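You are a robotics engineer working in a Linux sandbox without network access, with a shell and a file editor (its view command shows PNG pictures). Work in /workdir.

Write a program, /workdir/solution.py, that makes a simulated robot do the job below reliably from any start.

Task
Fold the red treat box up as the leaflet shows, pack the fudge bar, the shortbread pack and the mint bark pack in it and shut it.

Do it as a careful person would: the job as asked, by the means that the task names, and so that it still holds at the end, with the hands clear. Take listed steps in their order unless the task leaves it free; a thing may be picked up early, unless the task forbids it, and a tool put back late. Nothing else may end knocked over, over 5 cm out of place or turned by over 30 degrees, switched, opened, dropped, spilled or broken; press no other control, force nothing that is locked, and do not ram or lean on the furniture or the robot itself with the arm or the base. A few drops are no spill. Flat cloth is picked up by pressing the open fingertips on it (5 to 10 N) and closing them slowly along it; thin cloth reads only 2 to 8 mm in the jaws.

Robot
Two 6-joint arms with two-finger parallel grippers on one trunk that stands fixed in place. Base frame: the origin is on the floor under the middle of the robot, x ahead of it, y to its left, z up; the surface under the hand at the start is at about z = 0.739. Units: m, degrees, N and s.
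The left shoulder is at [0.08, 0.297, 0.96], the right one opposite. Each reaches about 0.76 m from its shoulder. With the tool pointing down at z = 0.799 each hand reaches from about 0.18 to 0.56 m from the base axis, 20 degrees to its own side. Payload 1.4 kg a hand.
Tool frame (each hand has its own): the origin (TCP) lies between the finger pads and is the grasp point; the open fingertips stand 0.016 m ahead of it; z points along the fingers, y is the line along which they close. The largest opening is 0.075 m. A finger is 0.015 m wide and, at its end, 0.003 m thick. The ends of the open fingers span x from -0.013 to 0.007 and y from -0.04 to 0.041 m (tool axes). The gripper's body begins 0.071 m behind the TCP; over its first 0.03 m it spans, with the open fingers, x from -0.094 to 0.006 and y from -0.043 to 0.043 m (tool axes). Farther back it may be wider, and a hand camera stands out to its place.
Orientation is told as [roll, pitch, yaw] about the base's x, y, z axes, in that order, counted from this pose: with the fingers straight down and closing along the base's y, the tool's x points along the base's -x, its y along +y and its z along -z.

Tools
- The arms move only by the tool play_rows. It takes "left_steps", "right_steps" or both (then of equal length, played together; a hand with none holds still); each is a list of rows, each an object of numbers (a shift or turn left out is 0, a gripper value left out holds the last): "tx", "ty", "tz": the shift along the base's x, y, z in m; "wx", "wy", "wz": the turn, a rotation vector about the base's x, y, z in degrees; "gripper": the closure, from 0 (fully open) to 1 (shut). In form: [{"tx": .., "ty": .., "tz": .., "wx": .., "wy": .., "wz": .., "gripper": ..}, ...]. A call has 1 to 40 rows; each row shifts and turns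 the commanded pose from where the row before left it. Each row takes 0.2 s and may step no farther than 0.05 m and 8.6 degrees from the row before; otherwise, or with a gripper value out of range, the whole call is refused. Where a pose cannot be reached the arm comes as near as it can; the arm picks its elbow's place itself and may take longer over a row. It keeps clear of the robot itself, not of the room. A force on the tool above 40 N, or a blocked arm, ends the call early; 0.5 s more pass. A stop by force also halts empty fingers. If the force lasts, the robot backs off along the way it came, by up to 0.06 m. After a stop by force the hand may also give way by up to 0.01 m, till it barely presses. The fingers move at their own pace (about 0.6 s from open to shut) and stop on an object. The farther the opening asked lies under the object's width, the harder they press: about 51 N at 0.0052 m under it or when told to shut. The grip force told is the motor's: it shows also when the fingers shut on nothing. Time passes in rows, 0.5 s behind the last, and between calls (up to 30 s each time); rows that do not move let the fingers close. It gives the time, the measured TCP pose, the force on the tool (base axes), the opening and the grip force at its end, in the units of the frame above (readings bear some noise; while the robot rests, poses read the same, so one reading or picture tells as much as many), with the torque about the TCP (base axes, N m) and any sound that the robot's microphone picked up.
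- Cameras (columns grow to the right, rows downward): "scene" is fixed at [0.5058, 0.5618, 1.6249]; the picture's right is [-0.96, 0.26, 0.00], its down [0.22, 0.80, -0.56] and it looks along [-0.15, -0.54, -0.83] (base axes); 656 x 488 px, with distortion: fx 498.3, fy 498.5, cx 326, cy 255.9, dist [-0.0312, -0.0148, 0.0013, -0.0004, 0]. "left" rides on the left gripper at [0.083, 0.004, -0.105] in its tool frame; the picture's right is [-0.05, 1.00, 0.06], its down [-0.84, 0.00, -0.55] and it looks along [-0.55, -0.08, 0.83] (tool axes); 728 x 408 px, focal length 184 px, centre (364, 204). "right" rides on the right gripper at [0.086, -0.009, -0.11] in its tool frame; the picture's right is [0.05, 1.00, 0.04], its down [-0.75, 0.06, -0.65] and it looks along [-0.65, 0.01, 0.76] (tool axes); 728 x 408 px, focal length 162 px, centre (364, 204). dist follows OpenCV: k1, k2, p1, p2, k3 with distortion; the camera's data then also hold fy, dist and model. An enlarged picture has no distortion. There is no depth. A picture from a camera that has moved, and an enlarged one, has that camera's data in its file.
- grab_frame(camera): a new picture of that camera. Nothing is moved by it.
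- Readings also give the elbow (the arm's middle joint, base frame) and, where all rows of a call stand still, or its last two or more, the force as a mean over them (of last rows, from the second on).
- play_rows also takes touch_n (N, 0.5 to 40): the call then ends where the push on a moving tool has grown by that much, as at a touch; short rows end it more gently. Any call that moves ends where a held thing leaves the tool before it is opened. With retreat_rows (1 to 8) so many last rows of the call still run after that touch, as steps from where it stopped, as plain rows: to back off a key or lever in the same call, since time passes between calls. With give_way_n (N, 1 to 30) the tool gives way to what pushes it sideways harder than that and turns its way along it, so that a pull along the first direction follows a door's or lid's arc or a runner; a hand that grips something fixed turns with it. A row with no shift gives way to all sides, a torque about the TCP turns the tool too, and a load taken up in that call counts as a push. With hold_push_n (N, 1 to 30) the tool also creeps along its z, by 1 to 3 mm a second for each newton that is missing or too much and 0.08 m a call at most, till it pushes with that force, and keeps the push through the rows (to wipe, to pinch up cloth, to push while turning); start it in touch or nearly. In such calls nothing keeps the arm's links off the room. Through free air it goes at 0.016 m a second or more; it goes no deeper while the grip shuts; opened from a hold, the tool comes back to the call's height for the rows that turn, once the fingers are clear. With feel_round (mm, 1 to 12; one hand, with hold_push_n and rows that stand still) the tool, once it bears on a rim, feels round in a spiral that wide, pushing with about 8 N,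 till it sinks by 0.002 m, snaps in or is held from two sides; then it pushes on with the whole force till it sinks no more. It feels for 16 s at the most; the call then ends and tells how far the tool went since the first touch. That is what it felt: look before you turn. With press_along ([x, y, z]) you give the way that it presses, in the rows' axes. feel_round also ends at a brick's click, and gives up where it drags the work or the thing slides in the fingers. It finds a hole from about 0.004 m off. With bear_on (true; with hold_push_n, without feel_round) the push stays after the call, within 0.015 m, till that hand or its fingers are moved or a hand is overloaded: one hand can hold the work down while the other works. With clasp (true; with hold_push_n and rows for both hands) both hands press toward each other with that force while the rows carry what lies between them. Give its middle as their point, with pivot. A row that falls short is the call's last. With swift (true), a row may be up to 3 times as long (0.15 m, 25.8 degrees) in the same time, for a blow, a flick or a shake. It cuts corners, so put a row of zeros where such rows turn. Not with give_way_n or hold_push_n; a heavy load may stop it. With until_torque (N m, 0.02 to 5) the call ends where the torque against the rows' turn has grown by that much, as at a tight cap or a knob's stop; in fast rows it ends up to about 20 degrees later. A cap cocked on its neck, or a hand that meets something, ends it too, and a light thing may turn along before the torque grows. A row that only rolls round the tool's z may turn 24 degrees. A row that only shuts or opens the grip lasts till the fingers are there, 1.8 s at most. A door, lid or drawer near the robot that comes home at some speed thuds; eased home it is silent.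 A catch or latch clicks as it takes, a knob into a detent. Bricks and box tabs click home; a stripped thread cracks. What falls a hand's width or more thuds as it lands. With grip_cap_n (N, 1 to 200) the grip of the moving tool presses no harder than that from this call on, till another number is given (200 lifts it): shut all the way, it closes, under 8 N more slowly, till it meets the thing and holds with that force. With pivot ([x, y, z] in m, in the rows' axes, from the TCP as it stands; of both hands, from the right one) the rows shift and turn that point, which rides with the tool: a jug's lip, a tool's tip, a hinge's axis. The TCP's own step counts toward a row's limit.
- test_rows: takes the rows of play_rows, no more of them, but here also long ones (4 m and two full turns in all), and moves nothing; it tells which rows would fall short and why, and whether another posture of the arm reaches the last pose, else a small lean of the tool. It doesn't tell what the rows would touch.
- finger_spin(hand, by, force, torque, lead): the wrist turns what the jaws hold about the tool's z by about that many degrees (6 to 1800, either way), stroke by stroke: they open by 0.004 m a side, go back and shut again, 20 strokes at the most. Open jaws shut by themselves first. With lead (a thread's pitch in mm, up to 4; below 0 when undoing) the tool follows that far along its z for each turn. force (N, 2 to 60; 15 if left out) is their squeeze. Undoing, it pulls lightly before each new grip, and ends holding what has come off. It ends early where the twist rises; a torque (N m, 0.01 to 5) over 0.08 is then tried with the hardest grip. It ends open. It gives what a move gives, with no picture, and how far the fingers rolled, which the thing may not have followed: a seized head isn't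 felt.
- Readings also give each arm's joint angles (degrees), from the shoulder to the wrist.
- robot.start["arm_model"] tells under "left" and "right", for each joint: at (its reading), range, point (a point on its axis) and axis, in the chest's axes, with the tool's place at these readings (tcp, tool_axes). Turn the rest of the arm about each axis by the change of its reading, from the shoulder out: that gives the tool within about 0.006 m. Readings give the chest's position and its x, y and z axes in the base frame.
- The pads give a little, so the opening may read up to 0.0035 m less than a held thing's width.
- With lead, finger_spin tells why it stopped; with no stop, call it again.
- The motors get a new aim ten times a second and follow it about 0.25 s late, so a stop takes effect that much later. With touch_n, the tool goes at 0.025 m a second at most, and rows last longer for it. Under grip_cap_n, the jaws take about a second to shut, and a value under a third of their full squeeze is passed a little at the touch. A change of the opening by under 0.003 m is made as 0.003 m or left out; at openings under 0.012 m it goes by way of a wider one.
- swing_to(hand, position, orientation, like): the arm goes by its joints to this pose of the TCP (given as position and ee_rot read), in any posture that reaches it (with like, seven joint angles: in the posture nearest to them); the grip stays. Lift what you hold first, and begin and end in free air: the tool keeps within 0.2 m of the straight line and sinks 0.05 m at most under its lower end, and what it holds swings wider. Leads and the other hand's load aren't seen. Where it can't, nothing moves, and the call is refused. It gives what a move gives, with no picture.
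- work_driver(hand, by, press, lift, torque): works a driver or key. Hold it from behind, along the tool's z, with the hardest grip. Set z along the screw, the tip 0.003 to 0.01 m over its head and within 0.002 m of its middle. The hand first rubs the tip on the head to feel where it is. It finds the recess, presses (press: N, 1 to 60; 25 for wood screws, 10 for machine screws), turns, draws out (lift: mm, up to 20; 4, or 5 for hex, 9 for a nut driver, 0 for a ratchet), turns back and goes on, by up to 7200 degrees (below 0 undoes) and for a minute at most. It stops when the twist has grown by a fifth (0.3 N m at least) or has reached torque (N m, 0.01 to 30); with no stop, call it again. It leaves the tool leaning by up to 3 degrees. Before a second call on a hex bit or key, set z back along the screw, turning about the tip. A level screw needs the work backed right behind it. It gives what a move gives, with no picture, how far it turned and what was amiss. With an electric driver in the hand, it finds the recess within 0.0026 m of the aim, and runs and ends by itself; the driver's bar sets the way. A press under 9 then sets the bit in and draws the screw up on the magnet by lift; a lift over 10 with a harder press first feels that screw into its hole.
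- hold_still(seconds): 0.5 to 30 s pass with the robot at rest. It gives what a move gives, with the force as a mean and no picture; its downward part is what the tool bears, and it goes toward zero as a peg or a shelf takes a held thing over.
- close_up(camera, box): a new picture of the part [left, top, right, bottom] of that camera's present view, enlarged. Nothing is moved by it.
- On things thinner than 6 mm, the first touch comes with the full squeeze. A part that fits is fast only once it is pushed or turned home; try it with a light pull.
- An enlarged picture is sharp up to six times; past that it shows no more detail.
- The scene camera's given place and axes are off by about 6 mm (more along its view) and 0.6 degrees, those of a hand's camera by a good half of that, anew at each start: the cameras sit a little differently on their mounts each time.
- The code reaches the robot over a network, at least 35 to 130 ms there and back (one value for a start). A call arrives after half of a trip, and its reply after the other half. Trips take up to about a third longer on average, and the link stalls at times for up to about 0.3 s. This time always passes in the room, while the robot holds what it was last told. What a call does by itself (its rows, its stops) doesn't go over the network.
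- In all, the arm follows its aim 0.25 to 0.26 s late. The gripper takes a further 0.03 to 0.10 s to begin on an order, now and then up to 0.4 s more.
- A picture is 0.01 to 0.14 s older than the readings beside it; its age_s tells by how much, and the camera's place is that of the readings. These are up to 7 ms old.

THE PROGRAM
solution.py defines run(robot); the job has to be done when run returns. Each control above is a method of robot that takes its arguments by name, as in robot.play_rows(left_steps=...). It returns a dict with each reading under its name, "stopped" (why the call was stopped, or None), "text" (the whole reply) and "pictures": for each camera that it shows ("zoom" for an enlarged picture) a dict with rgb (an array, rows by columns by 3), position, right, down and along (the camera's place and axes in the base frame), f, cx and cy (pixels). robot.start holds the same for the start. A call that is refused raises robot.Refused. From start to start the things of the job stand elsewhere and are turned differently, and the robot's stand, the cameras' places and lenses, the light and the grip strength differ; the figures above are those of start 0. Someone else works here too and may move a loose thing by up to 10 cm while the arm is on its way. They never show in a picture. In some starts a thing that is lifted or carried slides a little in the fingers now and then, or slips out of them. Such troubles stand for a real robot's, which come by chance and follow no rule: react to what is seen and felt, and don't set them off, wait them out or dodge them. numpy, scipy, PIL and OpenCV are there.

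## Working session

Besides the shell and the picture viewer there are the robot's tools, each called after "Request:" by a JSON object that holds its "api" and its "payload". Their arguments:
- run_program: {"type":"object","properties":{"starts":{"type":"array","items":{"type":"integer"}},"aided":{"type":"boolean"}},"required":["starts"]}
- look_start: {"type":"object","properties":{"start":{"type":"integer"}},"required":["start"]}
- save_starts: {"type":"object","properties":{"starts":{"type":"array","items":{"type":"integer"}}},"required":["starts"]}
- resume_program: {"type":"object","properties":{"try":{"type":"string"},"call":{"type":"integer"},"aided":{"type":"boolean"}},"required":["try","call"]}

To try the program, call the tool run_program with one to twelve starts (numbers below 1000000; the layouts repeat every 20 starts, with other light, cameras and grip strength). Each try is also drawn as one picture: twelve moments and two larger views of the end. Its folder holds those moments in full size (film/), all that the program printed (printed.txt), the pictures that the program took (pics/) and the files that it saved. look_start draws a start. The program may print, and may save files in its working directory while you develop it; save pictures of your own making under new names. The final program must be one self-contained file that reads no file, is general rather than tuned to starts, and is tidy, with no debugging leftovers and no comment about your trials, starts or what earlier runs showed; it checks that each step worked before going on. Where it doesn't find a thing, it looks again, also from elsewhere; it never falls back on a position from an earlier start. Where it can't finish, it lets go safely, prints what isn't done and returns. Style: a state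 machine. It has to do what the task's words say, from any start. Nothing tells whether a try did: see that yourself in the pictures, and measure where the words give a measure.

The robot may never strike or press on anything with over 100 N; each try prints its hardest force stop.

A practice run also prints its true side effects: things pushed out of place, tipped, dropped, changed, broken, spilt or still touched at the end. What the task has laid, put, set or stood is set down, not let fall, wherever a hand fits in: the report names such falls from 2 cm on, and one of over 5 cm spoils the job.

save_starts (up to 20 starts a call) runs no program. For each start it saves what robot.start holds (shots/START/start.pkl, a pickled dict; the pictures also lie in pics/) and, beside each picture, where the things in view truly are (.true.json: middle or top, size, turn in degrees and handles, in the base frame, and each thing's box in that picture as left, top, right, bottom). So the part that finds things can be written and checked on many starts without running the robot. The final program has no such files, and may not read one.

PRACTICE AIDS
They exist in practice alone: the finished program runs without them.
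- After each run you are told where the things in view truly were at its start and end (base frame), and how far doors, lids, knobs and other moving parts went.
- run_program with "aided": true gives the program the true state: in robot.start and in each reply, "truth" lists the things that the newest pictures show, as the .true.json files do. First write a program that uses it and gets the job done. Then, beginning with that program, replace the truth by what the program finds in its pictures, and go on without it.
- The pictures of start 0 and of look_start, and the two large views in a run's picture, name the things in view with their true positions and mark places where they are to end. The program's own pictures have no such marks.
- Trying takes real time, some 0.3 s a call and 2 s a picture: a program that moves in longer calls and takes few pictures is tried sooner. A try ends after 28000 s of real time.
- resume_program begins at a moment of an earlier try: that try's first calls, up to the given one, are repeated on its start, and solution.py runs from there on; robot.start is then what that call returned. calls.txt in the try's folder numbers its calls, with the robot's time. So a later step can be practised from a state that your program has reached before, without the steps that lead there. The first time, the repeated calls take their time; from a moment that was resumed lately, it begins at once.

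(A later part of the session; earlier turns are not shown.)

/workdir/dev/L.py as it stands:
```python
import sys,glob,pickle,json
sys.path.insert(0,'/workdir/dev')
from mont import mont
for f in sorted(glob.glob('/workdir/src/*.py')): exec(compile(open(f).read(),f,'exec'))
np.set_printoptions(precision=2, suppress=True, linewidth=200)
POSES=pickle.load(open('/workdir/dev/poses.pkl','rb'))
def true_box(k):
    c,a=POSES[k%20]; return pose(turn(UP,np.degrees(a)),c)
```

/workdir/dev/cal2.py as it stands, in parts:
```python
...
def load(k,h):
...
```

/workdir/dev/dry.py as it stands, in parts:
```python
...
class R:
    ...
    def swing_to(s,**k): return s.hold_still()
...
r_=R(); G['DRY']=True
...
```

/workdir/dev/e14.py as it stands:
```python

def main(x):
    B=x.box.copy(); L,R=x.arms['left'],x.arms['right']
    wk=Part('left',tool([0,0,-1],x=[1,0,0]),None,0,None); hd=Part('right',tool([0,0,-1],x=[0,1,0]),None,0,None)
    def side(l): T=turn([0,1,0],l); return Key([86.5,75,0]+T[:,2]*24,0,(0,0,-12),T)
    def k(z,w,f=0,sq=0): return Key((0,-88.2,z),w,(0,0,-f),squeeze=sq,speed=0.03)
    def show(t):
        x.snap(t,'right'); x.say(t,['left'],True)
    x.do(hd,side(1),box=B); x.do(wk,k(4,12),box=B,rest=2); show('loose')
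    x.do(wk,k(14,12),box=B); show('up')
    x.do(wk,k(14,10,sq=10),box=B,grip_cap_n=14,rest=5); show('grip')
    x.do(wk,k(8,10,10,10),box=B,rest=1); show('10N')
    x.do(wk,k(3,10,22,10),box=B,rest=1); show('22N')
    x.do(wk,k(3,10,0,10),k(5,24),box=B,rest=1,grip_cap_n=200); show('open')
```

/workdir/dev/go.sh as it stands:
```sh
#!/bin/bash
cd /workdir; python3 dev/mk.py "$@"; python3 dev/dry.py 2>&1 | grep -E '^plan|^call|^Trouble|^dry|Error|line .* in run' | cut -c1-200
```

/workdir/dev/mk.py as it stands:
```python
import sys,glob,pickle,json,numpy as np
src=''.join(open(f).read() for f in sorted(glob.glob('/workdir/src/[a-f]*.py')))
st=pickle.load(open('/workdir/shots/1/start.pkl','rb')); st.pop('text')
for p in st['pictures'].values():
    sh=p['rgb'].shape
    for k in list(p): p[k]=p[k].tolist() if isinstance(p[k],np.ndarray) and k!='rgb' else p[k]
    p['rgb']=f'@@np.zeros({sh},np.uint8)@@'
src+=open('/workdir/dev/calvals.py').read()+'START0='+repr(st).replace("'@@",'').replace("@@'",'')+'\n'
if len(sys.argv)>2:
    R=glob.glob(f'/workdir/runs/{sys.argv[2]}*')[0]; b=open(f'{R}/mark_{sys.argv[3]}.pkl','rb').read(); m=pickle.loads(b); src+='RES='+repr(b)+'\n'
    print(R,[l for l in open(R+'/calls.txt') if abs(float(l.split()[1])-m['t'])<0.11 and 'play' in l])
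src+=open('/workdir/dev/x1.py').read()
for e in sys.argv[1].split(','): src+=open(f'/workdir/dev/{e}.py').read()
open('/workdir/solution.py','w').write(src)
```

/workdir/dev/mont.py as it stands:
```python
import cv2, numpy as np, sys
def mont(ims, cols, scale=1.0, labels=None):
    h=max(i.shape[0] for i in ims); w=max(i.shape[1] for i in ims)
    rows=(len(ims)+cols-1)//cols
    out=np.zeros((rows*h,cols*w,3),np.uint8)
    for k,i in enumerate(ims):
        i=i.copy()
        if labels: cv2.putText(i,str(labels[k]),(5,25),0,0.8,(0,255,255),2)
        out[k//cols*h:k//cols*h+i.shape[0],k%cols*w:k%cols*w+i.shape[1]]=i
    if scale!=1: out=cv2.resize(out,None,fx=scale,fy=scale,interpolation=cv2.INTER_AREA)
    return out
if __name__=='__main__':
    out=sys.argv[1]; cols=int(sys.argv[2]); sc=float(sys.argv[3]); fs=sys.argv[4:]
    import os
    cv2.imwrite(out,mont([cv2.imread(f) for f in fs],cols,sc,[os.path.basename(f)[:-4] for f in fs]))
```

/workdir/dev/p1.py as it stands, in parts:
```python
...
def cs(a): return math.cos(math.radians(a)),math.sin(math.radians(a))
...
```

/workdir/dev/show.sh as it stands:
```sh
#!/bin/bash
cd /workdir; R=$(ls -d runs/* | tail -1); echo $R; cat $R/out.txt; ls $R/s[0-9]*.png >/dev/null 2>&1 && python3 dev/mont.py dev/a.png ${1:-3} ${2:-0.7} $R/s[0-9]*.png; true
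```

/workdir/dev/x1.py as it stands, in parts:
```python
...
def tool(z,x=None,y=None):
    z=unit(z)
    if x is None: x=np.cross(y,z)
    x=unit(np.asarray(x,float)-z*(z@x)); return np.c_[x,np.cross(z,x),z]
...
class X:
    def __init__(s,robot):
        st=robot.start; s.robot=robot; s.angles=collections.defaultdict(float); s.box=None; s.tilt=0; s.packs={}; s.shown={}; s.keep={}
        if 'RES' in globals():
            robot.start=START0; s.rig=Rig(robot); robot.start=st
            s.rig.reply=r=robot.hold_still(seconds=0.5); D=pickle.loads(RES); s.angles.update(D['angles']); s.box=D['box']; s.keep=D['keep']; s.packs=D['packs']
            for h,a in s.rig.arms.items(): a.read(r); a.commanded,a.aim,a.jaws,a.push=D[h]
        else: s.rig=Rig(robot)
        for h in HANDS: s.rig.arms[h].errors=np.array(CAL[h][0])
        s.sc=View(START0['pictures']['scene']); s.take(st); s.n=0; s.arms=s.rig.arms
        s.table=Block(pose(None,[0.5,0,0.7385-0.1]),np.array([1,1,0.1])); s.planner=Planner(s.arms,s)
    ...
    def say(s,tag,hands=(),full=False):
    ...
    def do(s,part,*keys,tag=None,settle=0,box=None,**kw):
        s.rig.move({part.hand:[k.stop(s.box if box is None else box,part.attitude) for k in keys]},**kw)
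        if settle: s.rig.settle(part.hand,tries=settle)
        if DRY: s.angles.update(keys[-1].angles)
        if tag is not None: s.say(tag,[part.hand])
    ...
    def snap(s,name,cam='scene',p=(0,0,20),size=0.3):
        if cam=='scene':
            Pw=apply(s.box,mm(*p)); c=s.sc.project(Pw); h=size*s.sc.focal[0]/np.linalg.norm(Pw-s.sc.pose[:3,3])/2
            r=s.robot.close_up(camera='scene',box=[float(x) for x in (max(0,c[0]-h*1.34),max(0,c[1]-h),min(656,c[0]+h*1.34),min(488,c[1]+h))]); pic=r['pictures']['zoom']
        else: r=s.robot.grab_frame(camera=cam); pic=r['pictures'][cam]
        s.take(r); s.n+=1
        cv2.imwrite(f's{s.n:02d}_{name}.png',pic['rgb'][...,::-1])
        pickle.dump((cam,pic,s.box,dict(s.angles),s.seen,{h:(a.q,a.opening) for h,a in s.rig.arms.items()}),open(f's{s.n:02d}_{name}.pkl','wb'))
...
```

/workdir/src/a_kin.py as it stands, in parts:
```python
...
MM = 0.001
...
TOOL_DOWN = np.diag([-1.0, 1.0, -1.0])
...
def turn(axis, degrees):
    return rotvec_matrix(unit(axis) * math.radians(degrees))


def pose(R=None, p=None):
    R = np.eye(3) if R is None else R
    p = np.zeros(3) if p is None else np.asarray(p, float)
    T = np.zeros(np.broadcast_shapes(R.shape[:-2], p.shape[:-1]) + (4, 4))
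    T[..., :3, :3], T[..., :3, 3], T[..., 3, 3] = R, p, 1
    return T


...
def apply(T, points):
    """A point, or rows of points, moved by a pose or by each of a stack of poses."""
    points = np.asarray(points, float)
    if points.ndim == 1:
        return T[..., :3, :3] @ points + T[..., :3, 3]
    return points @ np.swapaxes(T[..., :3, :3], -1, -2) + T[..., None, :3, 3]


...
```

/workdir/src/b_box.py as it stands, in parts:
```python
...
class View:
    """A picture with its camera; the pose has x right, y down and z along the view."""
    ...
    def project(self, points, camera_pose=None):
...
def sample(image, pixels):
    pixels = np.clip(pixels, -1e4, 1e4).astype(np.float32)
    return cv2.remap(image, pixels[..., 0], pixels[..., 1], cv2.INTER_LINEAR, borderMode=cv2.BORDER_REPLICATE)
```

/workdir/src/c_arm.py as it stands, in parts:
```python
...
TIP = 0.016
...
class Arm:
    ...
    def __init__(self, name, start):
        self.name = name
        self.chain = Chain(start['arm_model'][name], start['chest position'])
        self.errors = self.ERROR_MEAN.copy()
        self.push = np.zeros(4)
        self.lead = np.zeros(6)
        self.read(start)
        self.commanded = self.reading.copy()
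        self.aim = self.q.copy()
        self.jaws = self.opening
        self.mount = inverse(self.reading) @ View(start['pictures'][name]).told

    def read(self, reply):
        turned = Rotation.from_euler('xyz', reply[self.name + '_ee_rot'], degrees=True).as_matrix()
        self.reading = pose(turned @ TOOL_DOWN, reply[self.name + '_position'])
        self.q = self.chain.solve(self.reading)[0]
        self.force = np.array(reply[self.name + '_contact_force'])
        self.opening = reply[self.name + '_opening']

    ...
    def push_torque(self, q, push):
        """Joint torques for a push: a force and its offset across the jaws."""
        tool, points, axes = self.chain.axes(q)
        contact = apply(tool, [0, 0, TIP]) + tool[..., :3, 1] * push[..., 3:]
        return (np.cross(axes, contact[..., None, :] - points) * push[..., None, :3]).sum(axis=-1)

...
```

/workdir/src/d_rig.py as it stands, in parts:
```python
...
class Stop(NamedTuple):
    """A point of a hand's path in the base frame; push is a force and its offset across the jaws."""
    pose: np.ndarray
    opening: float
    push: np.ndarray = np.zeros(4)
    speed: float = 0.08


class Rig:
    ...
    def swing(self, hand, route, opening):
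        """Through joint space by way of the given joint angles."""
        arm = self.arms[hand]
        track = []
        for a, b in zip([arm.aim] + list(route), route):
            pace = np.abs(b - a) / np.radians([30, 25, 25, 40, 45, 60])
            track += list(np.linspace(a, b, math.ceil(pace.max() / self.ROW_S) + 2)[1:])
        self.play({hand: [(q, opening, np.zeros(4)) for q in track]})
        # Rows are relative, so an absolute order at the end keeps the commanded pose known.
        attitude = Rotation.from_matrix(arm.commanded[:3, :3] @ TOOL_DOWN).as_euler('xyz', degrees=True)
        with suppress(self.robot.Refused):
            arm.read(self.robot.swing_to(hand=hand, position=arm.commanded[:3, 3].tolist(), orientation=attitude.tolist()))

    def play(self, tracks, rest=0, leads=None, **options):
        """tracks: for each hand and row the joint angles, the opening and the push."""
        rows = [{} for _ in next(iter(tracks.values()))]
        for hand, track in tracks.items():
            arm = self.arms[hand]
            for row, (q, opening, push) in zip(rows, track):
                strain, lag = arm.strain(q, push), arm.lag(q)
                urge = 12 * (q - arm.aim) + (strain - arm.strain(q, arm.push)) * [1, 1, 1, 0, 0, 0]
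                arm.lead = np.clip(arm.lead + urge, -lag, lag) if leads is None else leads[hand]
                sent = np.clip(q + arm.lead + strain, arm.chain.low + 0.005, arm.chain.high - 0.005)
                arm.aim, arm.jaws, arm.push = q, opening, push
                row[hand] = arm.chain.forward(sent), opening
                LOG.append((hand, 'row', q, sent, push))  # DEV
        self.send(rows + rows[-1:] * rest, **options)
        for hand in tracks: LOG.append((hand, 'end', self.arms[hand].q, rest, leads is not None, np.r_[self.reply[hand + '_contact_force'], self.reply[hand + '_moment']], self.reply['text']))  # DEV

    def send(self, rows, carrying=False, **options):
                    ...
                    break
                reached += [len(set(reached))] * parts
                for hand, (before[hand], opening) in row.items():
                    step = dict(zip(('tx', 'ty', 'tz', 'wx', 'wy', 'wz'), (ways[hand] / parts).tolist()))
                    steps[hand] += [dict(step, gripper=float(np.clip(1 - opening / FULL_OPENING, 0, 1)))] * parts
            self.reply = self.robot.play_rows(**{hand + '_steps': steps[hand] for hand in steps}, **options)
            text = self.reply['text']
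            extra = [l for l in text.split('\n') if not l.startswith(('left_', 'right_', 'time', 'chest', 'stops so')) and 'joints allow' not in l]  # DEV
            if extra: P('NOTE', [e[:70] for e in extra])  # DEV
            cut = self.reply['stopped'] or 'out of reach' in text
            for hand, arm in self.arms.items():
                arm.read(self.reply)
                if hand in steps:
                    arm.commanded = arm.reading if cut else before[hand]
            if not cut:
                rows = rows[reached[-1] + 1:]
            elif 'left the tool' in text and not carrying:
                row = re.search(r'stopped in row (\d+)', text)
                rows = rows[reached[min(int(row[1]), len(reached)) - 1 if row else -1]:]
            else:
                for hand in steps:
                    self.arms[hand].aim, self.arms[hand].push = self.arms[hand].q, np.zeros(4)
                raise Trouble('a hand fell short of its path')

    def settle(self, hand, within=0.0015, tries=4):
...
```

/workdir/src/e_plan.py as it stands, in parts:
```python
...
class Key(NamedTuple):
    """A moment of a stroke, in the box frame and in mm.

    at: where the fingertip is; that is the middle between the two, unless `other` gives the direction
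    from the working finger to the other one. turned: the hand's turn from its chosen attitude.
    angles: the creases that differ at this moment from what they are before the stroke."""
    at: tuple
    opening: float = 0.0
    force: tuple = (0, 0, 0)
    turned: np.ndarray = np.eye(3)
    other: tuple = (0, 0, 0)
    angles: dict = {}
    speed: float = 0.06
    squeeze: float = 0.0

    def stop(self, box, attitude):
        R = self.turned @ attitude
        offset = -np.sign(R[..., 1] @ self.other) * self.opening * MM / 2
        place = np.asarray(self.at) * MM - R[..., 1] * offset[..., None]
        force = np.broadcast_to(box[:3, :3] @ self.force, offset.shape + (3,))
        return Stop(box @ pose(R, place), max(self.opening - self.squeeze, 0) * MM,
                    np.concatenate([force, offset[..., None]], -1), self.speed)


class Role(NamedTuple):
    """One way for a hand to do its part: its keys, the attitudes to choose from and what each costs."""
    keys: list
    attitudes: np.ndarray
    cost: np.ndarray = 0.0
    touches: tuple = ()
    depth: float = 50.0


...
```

Request:
{"api": "resume_program", "payload": {"try": "057_start1", "call": 210, "aided": true}}

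```text
start 1: the program ran to its end; ended at 458 s after 14 calls; force stops 0; side effects: treat box inner is still touched; treat box right side is still touched; picture: runs/058_start1/film.png
truly, at the start (base frame, m): red treat box middle [0.365, 0.037, 0.74], turned -179.0 degrees; fudge bar middle [0.206, 0.441, 0.749], turned -117.0 degrees; red treat box inside top [0.365, 0.035, 0.742], turned -179.0 degrees; shortbread pack middle [0.525, 0.138, 0.748], turned -92.0 degrees; mint bark pack middle [0.586, -0.322, 0.748], turned 9.0 degrees; red treat box wall top middle [0.363, 0.181, 0.74], turned to -0.0 degrees (shut 90.0, open 0.0); red treat box front wall middle [0.363, 0.153, 0.74], turned to -0.0 degrees (shut 90.0, open 0.0); red treat box inner wall middle [0.362, 0.208, 0.74], turned to 0.0 degrees (shut 90.0, open 0.0); red treat box right front ear middle [0.252, 0.153, 0.74], turned to -0.0 degrees (shut 90.0, open 0.0); red treat box left front ear middle [0.474, 0.156, 0.74], turned to -0.0 degrees (shut 90.0, open 0.0); red treat box right back ear middle [0.255, -0.081, 0.74], turned to 0.0 degrees (shut 90.0, open 0.0); red treat box right side middle [0.253, 0.035, 0.74], turned to 0.0 degrees (shut 90.0, open 0.0); red treat box back wall middle [0.366, -0.08, 0.74], turned to -0.0 degrees (shut 90.0, open 0.0); red treat box left side middle [0.476, 0.038, 0.74], turned to 0.0 degrees (shut 90.0, open 0.0); red treat box right lid wing middle [0.267, -0.195, 0.74], turned to 0.0 degrees (shut 90.0, open 0.0); red treat box lid middle [0.368, -0.191, 0.74], turned to 0.0 degrees (shut 90.0, open 0.0)
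truly, at the end (base frame, m): red treat box middle [0.379, -0.028, 0.74], turned -180.0 degrees; fudge bar middle [0.206, 0.441, 0.749], turned -117.0 degrees; red treat box inside top [0.379, -0.029, 0.742], turned -180.0 degrees; shortbread pack middle [0.538, 0.138, 0.748], turned -100.0 degrees; mint bark pack middle [0.586, -0.322, 0.748], turned 9.0 degrees; red treat box front wall middle [0.379, 0.064, 0.765], turned to 88.7 degrees (shut 90.0, open 0.0); red treat box inner wall middle [0.379, 0.052, 0.769], turned to 100.7 degrees (shut 90.0, open 0.0); red treat box wall top middle [0.379, 0.062, 0.791], turned to 64.5 degrees (shut 90.0, open 0.0); red treat box right back ear middle [0.29, -0.144, 0.765], turned to -7.2 degrees (shut 90.0, open 0.0); red treat box right front ear middle [0.321, 0.06, 0.765], turned to 89.5 degrees (shut 90.0, open 0.0); red treat box left front ear middle [0.437, 0.061, 0.765], turned to 89.5 degrees (shut 90.0, open 0.0); red treat box right side middle [0.292, -0.028, 0.765], turned to 88.6 degrees (shut 90.0, open 0.0); red treat box back wall middle [0.38, -0.144, 0.74], turned to 0.0 degrees (shut 90.0, open 0.0); red treat box left side middle [0.466, -0.027, 0.765], turned to 88.8 degrees (shut 90.0, open 0.0); red treat box right lid wing middle [0.28, -0.259, 0.74], turned to 0.1 degrees (shut 90.0, open 0.0); red treat box lid middle [0.381, -0.255, 0.74], turned to -0.0 degrees (shut 90.0, open 0.0)
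truly, parts that move: red treat box wall top turns from 90 (shut) to 0 (open) degrees: -0 at the start, -0.1 to 76.2 on the way, 64.5 at the end; red treat box front wall turns from 90 (shut) to 0 (open) degrees: -0 at the start, -0 to 90.5 on the way, 88.7 at the end; red treat box inner wall turns from 90 (shut) to 0 (open) degrees: 0 at the start, 0 to 111.5 on the way, 100.7 at the end; red treat box right front ear turns from 90 (shut) to 0 (open) degrees: -0 at the start, -0 to 90.1 on the way, 89.5 at the end; red treat box left front ear turns from 90 (shut) to 0 (open) degrees: -0 at the start, -0 to 92.1 on the way, 89.5 at the end; red treat box right back ear turns from 90 (shut) to 0 (open) degrees: 0 at the start, -7.2 to 0 on the way, -7.2 at the end; red treat box right side turns from 90 (shut) to 0 (open) degrees: 0 at the start, 0 to 92 on the way, 88.6 at the end; red treat box back wall turns from 90 (shut) to 0 (open) degrees: -0 at the start, -0 to 0.7 on the way, 0 at the end
```

```bash
cd /workdir && dev/show.sh 3 0.5 | tail -9
```

```text
runs/058_start1
loose L(1 -85 2) e(2 2 -2) F(8 -6 1) o11.9/2N box(380 -28 -180) top=68 front=90 inner=109 front ear+=90 front ear-=90 back ear+=-7 side+=89 side-=89 back ear-=-14?
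up L(1 -87 6) e(2 1 -8) F(1 0 -6) o11.9/2N box(380 -28 -180) tilt2 top=68 front=90 inner=109 front ear+=90 front ear-=90 back ear+=-7 side+=90 side-=89 back ear-=-14?
grip L(2 -88 6) e(2 0 -8) F(0 0 0) o9.0/8N box(380 -28 -180) tilt2 top=69 front=90 inner=111 front ear+=90 front ear-=90 back ear+=-7 side+=90 side-=89 back ear-=-14?
10N L(1 -88 1) e(2 0 -7) F(-2 2 11) o9.0/8N box(379 -28 -180) top=69 front=90 inner=111 front ear+=90 front ear-=90 back ear+=-7 side+=89 side-=89 back ear-=-14?
22N L(4 -88 0) e(4 0 -3) F(-1 1 24) o9.2/9N box(379 -28 -180) top=69 front=90 inner=111 front ear+=90 front ear-=90 back ear+=-7 side+=89 side-=89 back ear-=-14?
open L(1 -84 3) e(1 4 -2) F(0 -1 -3) o24.0/1N box(379 -28 -180) top=64 front=89 inner=101 front ear+=90 front ear-=90 back ear+=-7 side+=89 side-=89 back ear-=-14?
```

```bash
cd /workdir && python3 - <<'EOF'
p='/workdir/dev/e14.py'; s=open(p).read()
a=s.index("    x.do(hd,side(1)")
s=s[:a].replace("x.say(t,['left'],True)","x.say(t,['left'])")+'''    x.do(hd,side(1),box=B)
    for cap in (16,24):
        x.do(wk,k(4,40),k(18,40),box=B,settle=2,grip_cap_n=200); show('up')
        x.do(wk,k(18,10,sq=10),box=B,grip_cap_n=cap,rest=5); show('grip')
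        x.do(wk,k(12,10,12,10),box=B,rest=1); show('12N')
        x.do(wk,k(8,10,20,10),box=B,rest=1); show('20N')
        x.do(wk,k(8,10,29,10),box=B,rest=1); show('29N')
        x.do(wk,k(8,10,0,10),k(8,24),box=B,rest=1,grip_cap_n=200); show('open')
'''
open(p,'w').write(s)
EOF
dev/go.sh p1,p2,e14 057 pinch
```

```text
/workdir/runs/057_start1 ['210 446.4 s play_rows\n']
dry ok
```

Request:
{"api": "resume_program", "payload": {"try": "057_start1", "call": 210, "aided": true}}

```text
start 1: the program ran to its end; ended at 457 s after 10 calls; force stops 1, the hardest at 40 N; side effects: treat box is still touched; treat box front is still touched; treat box inner is still touched; treat box right side is still touched; picture: runs/059_start1/film.png
truly, at the start (base frame, m): red treat box middle [0.365, 0.037, 0.74], turned -179.0 degrees; fudge bar middle [0.206, 0.441, 0.749], turned -117.0 degrees; red treat box inside top [0.365, 0.035, 0.742], turned -179.0 degrees; shortbread pack middle [0.525, 0.138, 0.748], turned -92.0 degrees; mint bark pack middle [0.586, -0.322, 0.748], turned 9.0 degrees; red treat box wall top middle [0.363, 0.181, 0.74], turned to -0.0 degrees (shut 90.0, open 0.0); red treat box front wall middle [0.363, 0.153, 0.74], turned to -0.0 degrees (shut 90.0, open 0.0); red treat box inner wall middle [0.362, 0.208, 0.74], turned to 0.0 degrees (shut 90.0, open 0.0); red treat box right front ear middle [0.252, 0.153, 0.74], turned to -0.0 degrees (shut 90.0, open 0.0); red treat box left front ear middle [0.474, 0.156, 0.74], turned to -0.0 degrees (shut 90.0, open 0.0); red treat box right back ear middle [0.255, -0.081, 0.74], turned to 0.0 degrees (shut 90.0, open 0.0); red treat box right side middle [0.253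, 0.035, 0.74], turned to 0.0 degrees (shut 90.0, open 0.0); red treat box back wall middle [0.366, -0.08, 0.74], turned to -0.0 degrees (shut 90.0, open 0.0); red treat box left side middle [0.476, 0.038, 0.74], turned to 0.0 degrees (shut 90.0, open 0.0); red treat box right lid wing middle [0.267, -0.195, 0.74], turned to 0.0 degrees (shut 90.0, open 0.0); red treat box lid middle [0.368, -0.191, 0.74], turned to 0.0 degrees (shut 90.0, open 0.0)
truly, at the end (base frame, m): red treat box middle [0.379, -0.026, 0.74], turned -179.0 degrees; fudge bar middle [0.206, 0.441, 0.749], turned -117.0 degrees; red treat box inside top [0.379, -0.028, 0.742], turned -179.0 degrees; shortbread pack middle [0.538, 0.138, 0.748], turned -100.0 degrees; mint bark pack middle [0.586, -0.322, 0.748], turned 9.0 degrees; red treat box inner wall middle [0.378, 0.05, 0.773], turned to 99.6 degrees (shut 90.0, open 0.0); red treat box front wall middle [0.377, 0.067, 0.765], turned to 87.1 degrees (shut 90.0, open 0.0); red treat box wall top middle [0.377, 0.066, 0.792], turned to 50.9 degrees (shut 90.0, open 0.0); red treat box right back ear middle [0.29, -0.143, 0.765], turned to -7.2 degrees (shut 90.0, open 0.0); red treat box right front ear middle [0.32, 0.062, 0.765], turned to 89.4 degrees (shut 90.0, open 0.0); red treat box right side middle [0.292, -0.027, 0.765], turned to 88.9 degrees (shut 90.0, open 0.0); red treat box back wall middle [0.381, -0.142, 0.74], turned to 0.0 degrees (shut 90.0, open 0.0); red treat box left side middle [0.466, -0.024, 0.765], turned to 89.3 degrees (shut 90.0, open 0.0); red treat box right lid wing middle [0.281, -0.258, 0.74], turned to 0.1 degrees (shut 90.0, open 0.0); red treat box lid middle [0.383, -0.253, 0.74], turned to -0.0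 degrees (shut 90.0, open 0.0); red treat box left back ear middle [0.474, -0.139, 0.765], turned to -13.7 degrees (shut 90.0, open 0.0)
truly, parts that move: red treat box wall top turns from 90 (shut) to 0 (open) degrees: -0 at the start, -0 to 69.2 on the way, 50.9 at the end; red treat box front wall turns from 90 (shut) to 0 (open) degrees: -0 at the start, -0 to 90.1 on the way, 87.1 at the end; red treat box inner wall turns from 90 (shut) to 0 (open) degrees: 0 at the start, 0 to 111.5 on the way, 99.6 at the end; red treat box right front ear turns from 90 (shut) to 0 (open) degrees: -0 at the start, -0 to 89.6 on the way, 89.4 at the end; red treat box left front ear turns from 90 (shut) to 0 (open) degrees: -0 at the start, -0 to -0 on the way, -0 at the end; red treat box right back ear turns from 90 (shut) to 0 (open) degrees: 0 at the start, -7.2 to 0 on the way, -7.2 at the end; red treat box right side turns from 90 (shut) to 0 (open) degrees: 0 at the start, 0 to 91.8 on the way, 88.9 at the end; red treat box back wall turns from 90 (shut) to 0 (open) degrees: -0 at the start, -0 to 0.7 on the way, 0 at the end
```

```bash
cd /workdir && dev/show.sh 3 0.5 | tail -19
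```

```text
runs/059_start1
up L(1 -78 18) e(3 8 0) F(-6 10 -5) o40.5/3N box(379 -26 -179) tilt2 top=51 front=84 inner=85 front ear+=89 front ear-=90? back ear+=-7 side+=91 side-=89 back ear-=-14
grip L(1 -78 17) e(2 8 -1) F(-4 7 -2) o37.8/11N box(379 -26 -179) tilt2 top=40 inner=99
NOTE ['stopped in row 3 (left hand): the force on the tool passed its limit a']
TROUBLE a hand fell short of its path
at L(0 -78 0) e(0 0 0) F(-1 0 3) o31.0/10N R(85 75 24) e(-2 -1 0) F(0 -1 -1) o2.2/55N box(379 -26 -179) top=51 front=87 inner=100 front ear+=89 front ear-=90? back ear+=-7 side+=89 side-=89 back ear-=-14
```

```bash
cd /workdir && python3 - <<'EOF'
p='/workdir/dev/e14.py'; s=open(p).read()
a=s.index("    x.do(hd,side(1)")
s=s[:a]+'''    x.do(hd,side(1),box=B)
    for w in (8,7):
        x.do(wk,k(4,20),k(22,20),k(14,20),box=B,grip_cap_n=200); show('up')
        x.do(wk,k(14,10,sq=10),box=B,rest=2); show('grip')
        x.do(wk,k(14,w),box=B,rest=4); show('light')
        x.do(wk,k(10,w,12),box=B,rest=1); show('12N')
        x.do(wk,k(8,w,19),box=B,rest=1); show('19N')
        x.do(wk,k(8,w,26),box=B,rest=1); show('26N')
        x.do(wk,k(8,w,0),k(8,20),box=B,rest=1); show('open')
'''
open(p,'w').write(s)
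EOF
dev/go.sh p1,p2,e14 057 pinch
```

```text
/workdir/runs/057_start1 ['210 446.4 s play_rows\n']
dry ok
```

Request:
{"api": "resume_program", "payload": {"try": "057_start1", "call": 210, "aided": true}}

```text
start 1: the program ran to its end; ended at 479 s after 30 calls; force stops 0; side effects: treat box inner is still touched; treat box right side is still touched; picture: runs/060_start1/film.png
truly, at the start (base frame, m): red treat box middle [0.365, 0.037, 0.74], turned -179.0 degrees; fudge bar middle [0.206, 0.441, 0.749], turned -117.0 degrees; red treat box inside top [0.365, 0.035, 0.742], turned -179.0 degrees; shortbread pack middle [0.525, 0.138, 0.748], turned -92.0 degrees; mint bark pack middle [0.586, -0.322, 0.748], turned 9.0 degrees; red treat box wall top middle [0.363, 0.181, 0.74], turned to -0.0 degrees (shut 90.0, open 0.0); red treat box front wall middle [0.363, 0.153, 0.74], turned to -0.0 degrees (shut 90.0, open 0.0); red treat box inner wall middle [0.362, 0.208, 0.74], turned to 0.0 degrees (shut 90.0, open 0.0); red treat box right front ear middle [0.252, 0.153, 0.74], turned to -0.0 degrees (shut 90.0, open 0.0); red treat box left front ear middle [0.474, 0.156, 0.74], turned to -0.0 degrees (shut 90.0, open 0.0); red treat box right back ear middle [0.255, -0.081, 0.74], turned to 0.0 degrees (shut 90.0, open 0.0); red treat box right side middle [0.253, 0.035, 0.74], turned to 0.0 degrees (shut 90.0, open 0.0); red treat box back wall middle [0.366, -0.08, 0.74], turned to -0.0 degrees (shut 90.0, open 0.0); red treat box left side middle [0.476, 0.038, 0.74], turned to 0.0 degrees (shut 90.0, open 0.0); red treat box right lid wing middle [0.267, -0.195, 0.74], turned to 0.0 degrees (shut 90.0, open 0.0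); red treat box lid middle [0.368, -0.191, 0.74], turned to 0.0 degrees (shut 90.0, open 0.0)
truly, at the end (base frame, m): red treat box middle [0.379, -0.029, 0.74], turned -180.0 degrees; fudge bar middle [0.206, 0.441, 0.749], turned -117.0 degrees; red treat box inside top [0.379, -0.03, 0.742], turned -180.0 degrees; shortbread pack middle [0.538, 0.138, 0.748], turned -100.0 degrees; mint bark pack middle [0.586, -0.322, 0.748], turned 9.0 degrees; red treat box inner wall middle [0.379, 0.052, 0.769], turned to 102.7 degrees (shut 90.0, open 0.0); red treat box front wall middle [0.379, 0.063, 0.765], turned to 89.0 degrees (shut 90.0, open 0.0); red treat box wall top middle [0.379, 0.061, 0.791], turned to 64.8 degrees (shut 90.0, open 0.0); red treat box right back ear middle [0.289, -0.144, 0.765], turned to -7.2 degrees (shut 90.0, open 0.0); red treat box right front ear middle [0.321, 0.06, 0.765], turned to 89.5 degrees (shut 90.0, open 0.0); red treat box right side middle [0.292, -0.029, 0.765], turned to 88.6 degrees (shut 90.0, open 0.0); red treat box back wall middle [0.38, -0.145, 0.74], turned to 0.0 degrees (shut 90.0, open 0.0); red treat box left side middle [0.466, -0.028, 0.765], turned to 88.8 degrees (shut 90.0, open 0.0); red treat box right lid wing middle [0.279, -0.26, 0.74], turned to 0.2 degrees (shut 90.0, open 0.0); red treat box lid middle [0.38, -0.256, 0.74], turned to -0.0 degrees (shut 90.0, open 0.0); red treat box left back ear middle [0.473, -0.143, 0.765], turned to -13.7 degrees (shut 90.0, open 0.0)
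truly, parts that move: red treat box wall top turns from 90 (shut) to 0 (open) degrees: -0 at the start, -0 to 69.5 on the way, 64.8 at the end; red treat box front wall turns from 90 (shut) to 0 (open) degrees: -0 at the start, -0 to 90.1 on the way, 89 at the end; red treat box inner wall turns from 90 (shut) to 0 (open) degrees: 0 at the start, 0 to 112.8 on the way, 102.7 at the end; red treat box right front ear turns from 90 (shut) to 0 (open) degrees: -0 at the start, -0 to 89.7 on the way, 89.5 at the end; red treat box left front ear turns from 90 (shut) to 0 (open) degrees: -0 at the start, -0 to 89.7 on the way, 89.5 at the end; red treat box right back ear turns from 90 (shut) to 0 (open) degrees: 0 at the start, -7.2 to 0 on the way, -7.2 at the end; red treat box right side turns from 90 (shut) to 0 (open) degrees: 0 at the start, 0 to 91.8 on the way, 88.6 at the end; red treat box back wall turns from 90 (shut) to 0 (open) degrees: -0 at the start, -0 to 0.9 on the way, 0 at the end
```

```bash
cd /workdir && dev/show.sh 3 0.5 | tail -19
```

```text
runs/060_start1
up L(1 -84 8) e(2 4 -6) F(-3 3 0) o19.8/1N box(379 -28 -180) tilt2 top=66 front=89 inner=101 front ear+=90 front ear-=90? back ear+=-7 side+=91 side-=89 back ear-=-14
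grip L(1 -88 7) e(2 0 -7) F(-1 1 0) o8.4/46N box(379 -28 -180) tilt2 top=69 inner=112
light L(1 -88 7) e(2 0 -7) F(0 1 1) o8.4/46N box(379 -28 -180) tilt2
12N L(1 -87 3) e(1 1 -7) F(0 0 12) o9.0/8N box(379 -28 -180) side+=89
19N L(2 -87 1) e(2 2 -7) F(2 -2 19) o9.2/9N box(379 -28 -180)
26N L(2 -87 1) e(2 1 -7) F(1 -1 27) o9.2/9N box(379 -28 -180)
open L(0 -83 4) e(1 6 -4) F(1 1 -1) o20.5/0N box(379 -28 -180) top=64 inner=102
up L(1 -84 7) e(1 4 -7) F(-3 3 0) o20.5/1N box(379 -28 -180) tilt2
grip L(1 -88 6) e(1 1 -8) F(-1 2 1) o8.8/20N box(379 -28 -180) tilt1 top=67 inner=113
light L(1 -88 6) e(1 1 -8) F(-3 2 1) o8.8/20N box(379 -28 -180) tilt1
12N L(1 -88 4) e(1 1 -6) F(-4 2 14) o8.8/19N box(379 -28 -180)
19N L(1 -87 4) e(1 1 -4) F(-3 2 22) o8.8/20N box(379 -28 -180)
26N L(3 -88 3) e(3 1 -5) F(0 -1 28) o8.8/20N box(379 -28 -180) top=69 inner=111
open L(0 -83 5) e(0 5 -3) F(0 0 -4) o20.2/1N box(379 -28 -180) top=65 inner=103
```

```bash
cd /workdir
python3 - <<'EOF'
import cv2
a=cv2.imread('/workdir/runs/057_start1/s03_front.png'); print(a.shape)
cv2.imwrite('/workdir/dev/b.png',cv2.resize(a[170:400,150:580],None,fx=2.6,fy=2.6,interpolation=cv2.INTER_CUBIC))
EOF
```

```text
(489, 656, 3)
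```

View /workdir/dev/b.png

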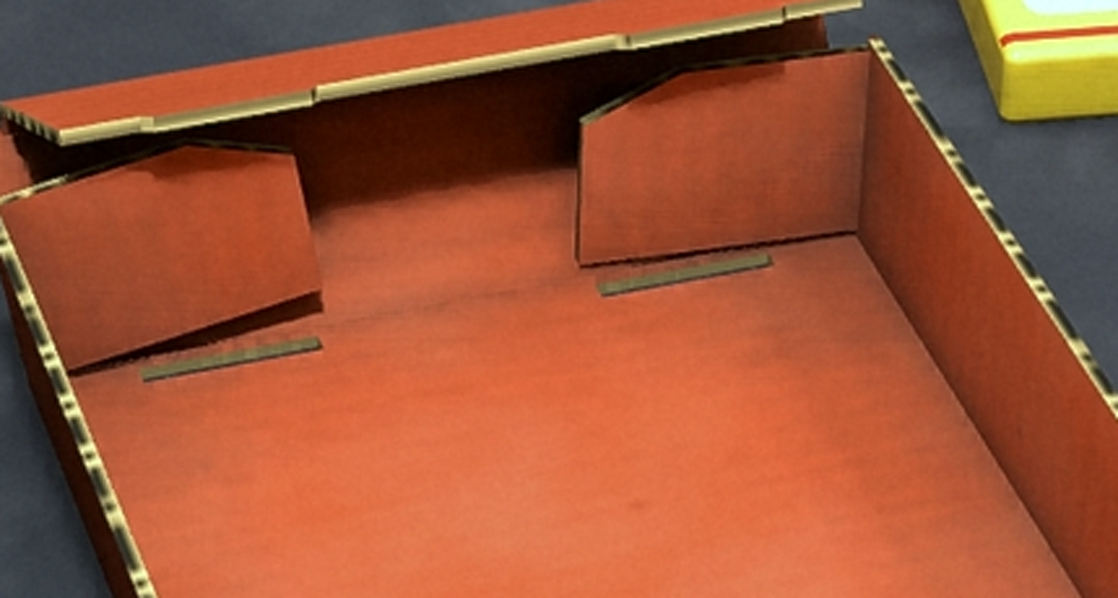

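```bash
cd /workdir && python3 - <<'EOF'
p='/workdir/src/d_rig.py'; s=open(p).read()
a=s.index("        # Rows are relative"); b=s.index("    def play(")
s=s[:a]+'''        self.anchor(hand)

    def anchor(self, hand):
        """Rows are relative, so an absolute order now and then keeps the commanded pose known."""
        arm = self.arms[hand]
        attitude = Rotation.from_matrix(arm.commanded[:3, :3] @ TOOL_DOWN).as_euler('xyz', degrees=True)
        with suppress(self.robot.Refused):
            arm.read(self.robot.swing_to(hand=hand, position=arm.commanded[:3, 3].tolist(), orientation=attitude.tolist()))

'''+s[b:]
s=s.replace("""                row = re.search(r'stopped in row (\\d+)', text)
""","""                for hand in steps:
                    self.anchor(hand)
                row = re.search(r'stopped in row (\\d+)', text)
""")
s=s.replace("[e[:70] for e in extra]","[e[:150] for e in extra]")
open(p,'w').write(s)
p='/workdir/dev/e14.py'; s=open(p).read()
a=s.index("    x.do(hd,side(1)")
s=s[:a]+'''    def c(t,z,sq=0,f=0): return Key((0,-83.1,z),10*cs(t)[0]+(50.4-z)*cs(t)[1],(0,0,-f),turn([-1,0,0],t),(0,-1,0),speed=0.03,squeeze=sq)
    x.rig.anchor('left'); x.rig.anchor('right'); x.do(hd,side(1),box=B)
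    x.do(wk,k(7,22),box=B); show('open')
    x.do(wk,c(12,9,-6),box=B); show('tilt')
    x.do(wk,c(12,9,3),box=B,rest=2); show('grip')
    x.do(wk,c(18,9,3,5),box=B,rest=1); show('18')
    x.do(wk,c(25,9,4,8),box=B,rest=1); show('25')
    x.do(wk,c(25,9,8,8),box=B,rest=1); show('sq8')
    x.do(wk,c(25,9,8,20),box=B,rest=1); show('20N')
    x.do(wk,c(25,9,0,0),c(12,9,-12),box=B,rest=1); show('open')
'''
open(p,'w').write(s)
EOF
dev/go.sh p1,p2,e14 057 pinch
```

```text
/workdir/runs/057_start1 ['210 446.4 s play_rows\n']
call 9 room 17.5 deg arms -1 trunk 36
call 10 room 17.5 deg arms -1 trunk 36
call 11 room 21.2 deg arms -5 trunk 36
call 12 room 12.6 deg arms -4 trunk 36
dry ok
```

```bash
cd /workdir && sed -i "s/x.do(hd,side(1),box=B)$/x.do(hd,side(1),box=B); hd=hd._replace(attitude=turn([-1,0,0],25)@hd.attitude); x.do(hd,side(1)._replace(force=(0,0,0),opening=14),side(1),box=B)/" dev/e14.py && sed -i "s/x.do(hd,side(1),box=B); hd=/x.do(hd,side(1),side(1)._replace(force=(0,0,0),opening=14),box=B); hd=/" dev/e14.py && dev/go.sh p1,p2,e14 057 pinch
```

```text
/workdir/runs/057_start1 ['210 446.4 s play_rows\n']
dry ok
```

Request:
{"api": "resume_program", "payload": {"try": "057_start1", "call": 210, "aided": true}}

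```text
start 1: the program ran to its end; ended at 466 s after 21 calls; force stops 0; side effects: treat box front is still touched; treat box inner is still touched; treat box right side is still touched; treat box right back ear is still touched; picture: runs/061_start1/film.png
truly, at the start (base frame, m): red treat box middle [0.365, 0.037, 0.74], turned -179.0 degrees; fudge bar middle [0.206, 0.441, 0.749], turned -117.0 degrees; red treat box inside top [0.365, 0.035, 0.742], turned -179.0 degrees; shortbread pack middle [0.525, 0.138, 0.748], turned -92.0 degrees; mint bark pack middle [0.586, -0.322, 0.748], turned 9.0 degrees; red treat box wall top middle [0.363, 0.181, 0.74], turned to -0.0 degrees (shut 90.0, open 0.0); red treat box front wall middle [0.363, 0.153, 0.74], turned to -0.0 degrees (shut 90.0, open 0.0); red treat box inner wall middle [0.362, 0.208, 0.74], turned to 0.0 degrees (shut 90.0, open 0.0); red treat box right front ear middle [0.252, 0.153, 0.74], turned to -0.0 degrees (shut 90.0, open 0.0); red treat box left front ear middle [0.474, 0.156, 0.74], turned to -0.0 degrees (shut 90.0, open 0.0); red treat box right back ear middle [0.255, -0.081, 0.74], turned to 0.0 degrees (shut 90.0, open 0.0); red treat box right side middle [0.253, 0.035, 0.74], turned to 0.0 degrees (shut 90.0, open 0.0); red treat box back wall middle [0.366, -0.08, 0.74], turned to -0.0 degrees (shut 90.0, open 0.0); red treat box left side middle [0.476, 0.038, 0.74], turned to 0.0 degrees (shut 90.0, open 0.0); red treat box right lid wing middle [0.267, -0.195, 0.74], turned to 0.0 degrees (shut 90.0, open 0.0); red treat box lid middle [0.368, -0.191, 0.74], turned to 0.0 degrees (shut 90.0, open 0.0)
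truly, at the end (base frame, m): red treat box middle [0.376, -0.026, 0.74], turned -180.0 degrees; fudge bar middle [0.206, 0.441, 0.749], turned -117.0 degrees; red treat box inside top [0.376, -0.028, 0.742], turned -180.0 degrees; shortbread pack middle [0.538, 0.138, 0.748], turned -100.0 degrees; mint bark pack middle [0.586, -0.322, 0.748], turned 9.0 degrees; red treat box inner wall middle [0.376, 0.053, 0.77], turned to 100.4 degrees (shut 90.0, open 0.0); red treat box front wall middle [0.376, 0.066, 0.765], turned to 88.4 degrees (shut 90.0, open 0.0); red treat box right back ear middle [0.289, -0.142, 0.765], turned to -0.1 degrees (shut 90.0, open 0.0); red treat box wall top middle [0.376, 0.064, 0.791], turned to 61.3 degrees (shut 90.0, open 0.0); red treat box right front ear middle [0.318, 0.062, 0.765], turned to 89.5 degrees (shut 90.0, open 0.0); red treat box right side middle [0.289, -0.026, 0.765], turned to 89.4 degrees (shut 90.0, open 0.0); red treat box back wall middle [0.376, -0.142, 0.74], turned to 0.0 degrees (shut 90.0, open 0.0); red treat box left side middle [0.463, -0.026, 0.765], turned to 88.7 degrees (shut 90.0, open 0.0); red treat box right lid wing middle [0.275, -0.257, 0.74], turned to 0.2 degrees (shut 90.0, open 0.0); red treat box lid middle [0.376, -0.253, 0.74], turned to -0.0 degrees (shut 90.0, open 0.0); red treat box left back ear middle [0.47, -0.141, 0.765], turned to -13.8 degrees (shut 90.0, open 0.0)
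truly, parts that move: red treat box wall top turns from 90 (shut) to 0 (open) degrees: -0 at the start, -0 to 69.2 on the way, 61.3 at the end; red treat box front wall turns from 90 (shut) to 0 (open) degrees: -0 at the start, -0 to 90.6 on the way, 88.4 at the end; red treat box inner wall turns from 90 (shut) to 0 (open) degrees: 0 at the start, 0 to 114.1 on the way, 100.4 at the end; red treat box right front ear turns from 90 (shut) to 0 (open) degrees: -0 at the start, -0 to 90 on the way, 89.5 at the end; red treat box left front ear turns from 90 (shut) to 0 (open) degrees: -0 at the start, -0 to 90 on the way, 90 at the end; red treat box right back ear turns from 90 (shut) to 0 (open) degrees: 0 at the start, -7.2 to 0.5 on the way, -0.1 at the end; red treat box right side turns from 90 (shut) to 0 (open) degrees: 0 at the start, 0 to 91.8 on the way, 89.4 at the end; red treat box back wall turns from 90 (shut) to 0 (open) degrees: -0 at the start, -0 to 1.4 on the way, 0 at the end
```

```bash
cd /workdir && dev/show.sh 3 0.5 | tail -19
```

```text
runs/061_start1
open L(1 -82 6) e(4 4 -1) F(7 -4 1) o22.0/1N box(376 -26 180) tilt1 top=63 front=89 inner=101 front ear+=90 front ear-=90? side+=90 side-=89 back ear-=-14
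tilt L(2 -86 9) e(4 4 -2) F(6 -6 1) o24.0/1N box(377 -26 180) tilt1 inner=105
grip L(1 -90 10) e(3 0 -1) F(6 -6 2) o14.5/8N box(377 -26 180) tilt1 top=66 front=90 inner=114
18 L(2 -92 10) e(4 0 -3) F(7 -8 5) o18.5/5N box(377 -26 180) tilt1 top=68 inner=112
25 L(2 -94 10) e(2 1 -4) F(3 -9 9) o22.2/53N box(377 -27 179) tilt1 top=66 inner=114
sq8 L(2 -94 11) e(2 1 -4) F(2 -7 8) o22.4/34N box(377 -27 179) tilt1
20N L(3 -95 8) e(3 0 -7) F(3 -7 21) o23.1/37N box(377 -27 179)
open L(0 -87 9) e(3 3 -2) F(-5 7 -1) o30.6/1N box(376 -26 -180) top=61 front=88 inner=100
```

```bash
cd /workdir && cat dev/rect.py | head -30; cat > /tmp/r.py <<'EOF'
exec(open('/workdir/dev/L.py').read())
cam,pic,box,ang,seen,arms=pickle.load(open('/workdir/runs/057_start1/s03_front.pkl','rb'))
V=View(pic); k=8
u,v=np.meshgrid(np.arange(-100,30,1/k),np.arange(-110,-60,1/k))
P=apply(box,np.stack([u,v,0*u+1.5],-1).reshape(-1,3)*MM)
im=sample(V.rgb,V.project(P).reshape(u.shape+(2,)))
g=im.astype(float)
for uu in (-50,-45,0,10):
    c=int((uu+100)*k); print(uu,[(int(v[i,0]),int(g[i,c-20:c+20,0].mean())) for i in range(8*k,40*k,k)])
cv2.imwrite('/workdir/dev/b.png',im[...,::-1])
EOF
python3 /tmp/r.py
```

```text
import json,pickle,numpy as np,cv2,sys
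sys.path.insert(0,'dev')
from mont import mont
def proj(cam,P):
    d=P-np.array(cam['position']); x=d@np.array(cam['right']); y=d@np.array(cam['down']); z=d@np.array(cam['along'])
    z=np.maximum(z,1e-3);x=x/z;y=y/z
    if 'dist' in cam:
        k1,k2,p1,p2,k3=cam['dist']; r2=np.minimum(x*x+y*y,1.2); s=1+k1*r2+k2*r2*r2+k3*r2**3
        x,y=x*s+2*p1*x*y+p2*(r2+2*x*x),y*s+p1*(r2+2*y*y)+2*p2*x*y
    return np.stack([cam['cx']+cam['f']*x,cam['cy']+cam.get('fy',cam['f'])*y],-1)
if __name__=='__main__':
    poses=pickle.load(open('dev/poses.pkl','rb'))
    ims=[]
    for k in range(20):
        d=pickle.load(open(f'shots/{k}/start.pkl','rb')); cam=d['pictures']['scene']
        s=0.004
        Y,X=np.meshgrid(np.arange(0.95,-0.95,-s),np.arange(1.05,-0.1,-s))
        P=np.stack([X,Y,X*0+poses[k][0][2]],-1); uv=proj(cam,P).astype(np.float32)
        im=cv2.remap(cam['rgb'][...,::-1],uv[...,0],uv[...,1],cv2.INTER_LINEAR)
        f=lambda x,y:(int((0.95-y)/s),int((1.05-x)/s))
        for y in (0.3,-0.3):
            cv2.circle(im,f(0.06,y),3,(255,255,0),-1); cv2.circle(im,f(0.06,y),int(0.5/s),(255,255,0),1)
        cv2.circle(im,f(0,0),3,(0,255,0),-1)
        ims.append(im)
    cv2.imwrite('dev/a.png',mont(ims,4,1,list(range(20))))
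-50 [(-102, 161), (-101, 159), (-100, 158), (-99, 157), (-98, 157), (-97, 157), (-96, 155), (-95, 154), (-94, 151), (-93, 148), (-92, 147), (-91, 145), (-90, 143), (-89, 140), (-88, 140), (-87, 83), (-86, 42), (-85, 102), (-84, 129), (-83, 130), (-82, 124), (-81, 119), (-80, 114), (-79, 109), (-78, 93), (-77, 155), (-76, 181), (-75, 181), (-74, 182), (-73, 184), (-72, 185), (-71, 188)]
-45 [(-102, 158), (-101, 156), (-100, 157), (-99, 157), (-98, 156), (-97, 156), (-96, 157), (-95, 153), (-94, 151), (-93, 148), (-92, 149), (-91, 148), (-90, 145), (-89, 144), (-88, 130), (-87, 64), (-86, 49), (-85, 112), (-84, 139), (-83, 134), (-82, 127), (-81, 119), (-80, 114), (-79, 108), (-78, 94), (-77, 165), (-76, 193), (-75, 196), (-74, 194), (-73, 192), (-72, 192), (-71, 196)]
0 [(-102, 200), (-101, 200), (-100, 202), (-99, 205), (-98, 208), (-97, 209), (-96, 209), (-95, 209), (-94, 209), (-93, 207), (-92, 203), (-91, 199), (-90, 197), (-89, 194), (-88, 191), (-87, 187), (-86, 183), (-85, 182), (-84, 185), (-83, 188), (-82, 189), (-81, 192), (-80, 195), (-79, 197), (-78, 198), (-77, 201), (-76, 203), (-75, 204), (-74, 204), (-73, 205), (-72, 204), (-71, 205)]
10 [(-102, 193), (-101, 195), (-100, 198), (-99, 200), (-98, 203), (-97, 205), (-96, 207), (-95, 206), (-94, 204), (-93, 202), (-92, 202), (-91, 201), (-90, 198), (-89, 194), (-88, 191), (-87, 189), (-86, 188), (-85, 185), (-84, 186), (-83, 189), (-82, 192), (-81, 196), (-80, 199), (-79, 201), (-78, 204), (-77, 206), (-76, 207), (-75, 206), (-74, 204), (-73, 205), (-72, 207), (-71, 208)]
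```

```bash
cd /workdir; python3 - <<'EOF'
p='/workdir/src/c_arm.py'; s=open(p).read()
s=s.replace("a force and its offset across the jaws.","a force and where it acts in the fingertip frame.").replace("apply(tool, [0, 0, TIP]) + tool[..., :3, 1] * push[..., 3:]","apply(tool, [0, 0, TIP]) + (tool[..., :3, :3] @ push[..., 3:, None])[..., 0]").replace("np.zeros(4)","np.zeros(6)")
open(p,'w').write(s)
p='/workdir/src/d_rig.py'; s=open(p).read()
s=s.replace("np.zeros(4)","np.zeros(6)").replace("a force and its offset across the jaws","a force and where on the hand it acts")
open(p,'w').write(s)
p='/workdir/src/e_plan.py'; s=open(p).read()
a=s.index("        offset = -np.sign"); b=s.index("class Role")
s=s[:a]+'''        contact = (self.contact - np.sign(R[..., 1] @ self.other)[..., None] * [0, self.opening / 2, 0]) * MM
        place = np.asarray(self.at) * MM - (R @ contact[..., None])[..., 0]
        force = np.broadcast_to(box[:3, :3] @ self.force, contact.shape)
        return Stop(box @ pose(R, place), max(self.opening - self.squeeze, 0) * MM,
                    np.concatenate([force, contact], -1), self.speed)


'''+s[b:]
s=s.replace("    squeeze: float = 0.0\n","    squeeze: float = 0.0\n    contact: tuple = (0, 0, 0)\n")
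open(p,'w').write(s)
p='/workdir/dev/x1.py'; s=open(p).read()
s=s.replace("a.commanded,a.aim,a.jaws,a.push=D[h]","a.commanded,a.aim,a.jaws,a.push=D[h]; a.push=np.r_[a.push[:3],0,a.push[3],0] if len(a.push)==4 else a.push")
open(p,'w').write(s)
p='/workdir/dev/e14.py'; s=open(p).read()
a=s.index("    x.do(wk,k(7,22)")
s=s[:a]+'''    def palm(z,w,f=0,al=24): return Key((-62,-88.2,z),w,(0,0,-f),turn([0,-1,0],al),speed=0.03,contact=(-94,0,-87))
    x.do(wk,k(7,20),box=B); x.do(wk,palm(70,20,al=15),box=B); show('slid')
    x.do(wk,palm(60,11,al=20),box=B,rest=2); show('11')
    x.do(wk,palm(52,11,5),box=B,rest=1); show('5N')
    x.do(wk,palm(52,11,15),box=B,rest=1); show('15N'); x.snap('sc',p=(0,-80,30),size=0.25)
    x.do(wk,palm(52,7,15),box=B,rest=4); show('w7')
    x.do(wk,palm(52,7,26),box=B,rest=1); show('26N')
    x.do(wk,palm(52,11,26),box=B,rest=4); show('w11')
    x.do(wk,palm(52,11,0),palm(58,22),box=B,rest=1); show('open')
'''
open(p,'w').write(s)
EOF
dev/go.sh p1,p2,e14 057 pinch
```

```text
/workdir/runs/057_start1 ['210 446.4 s play_rows\n']
dry ok
```

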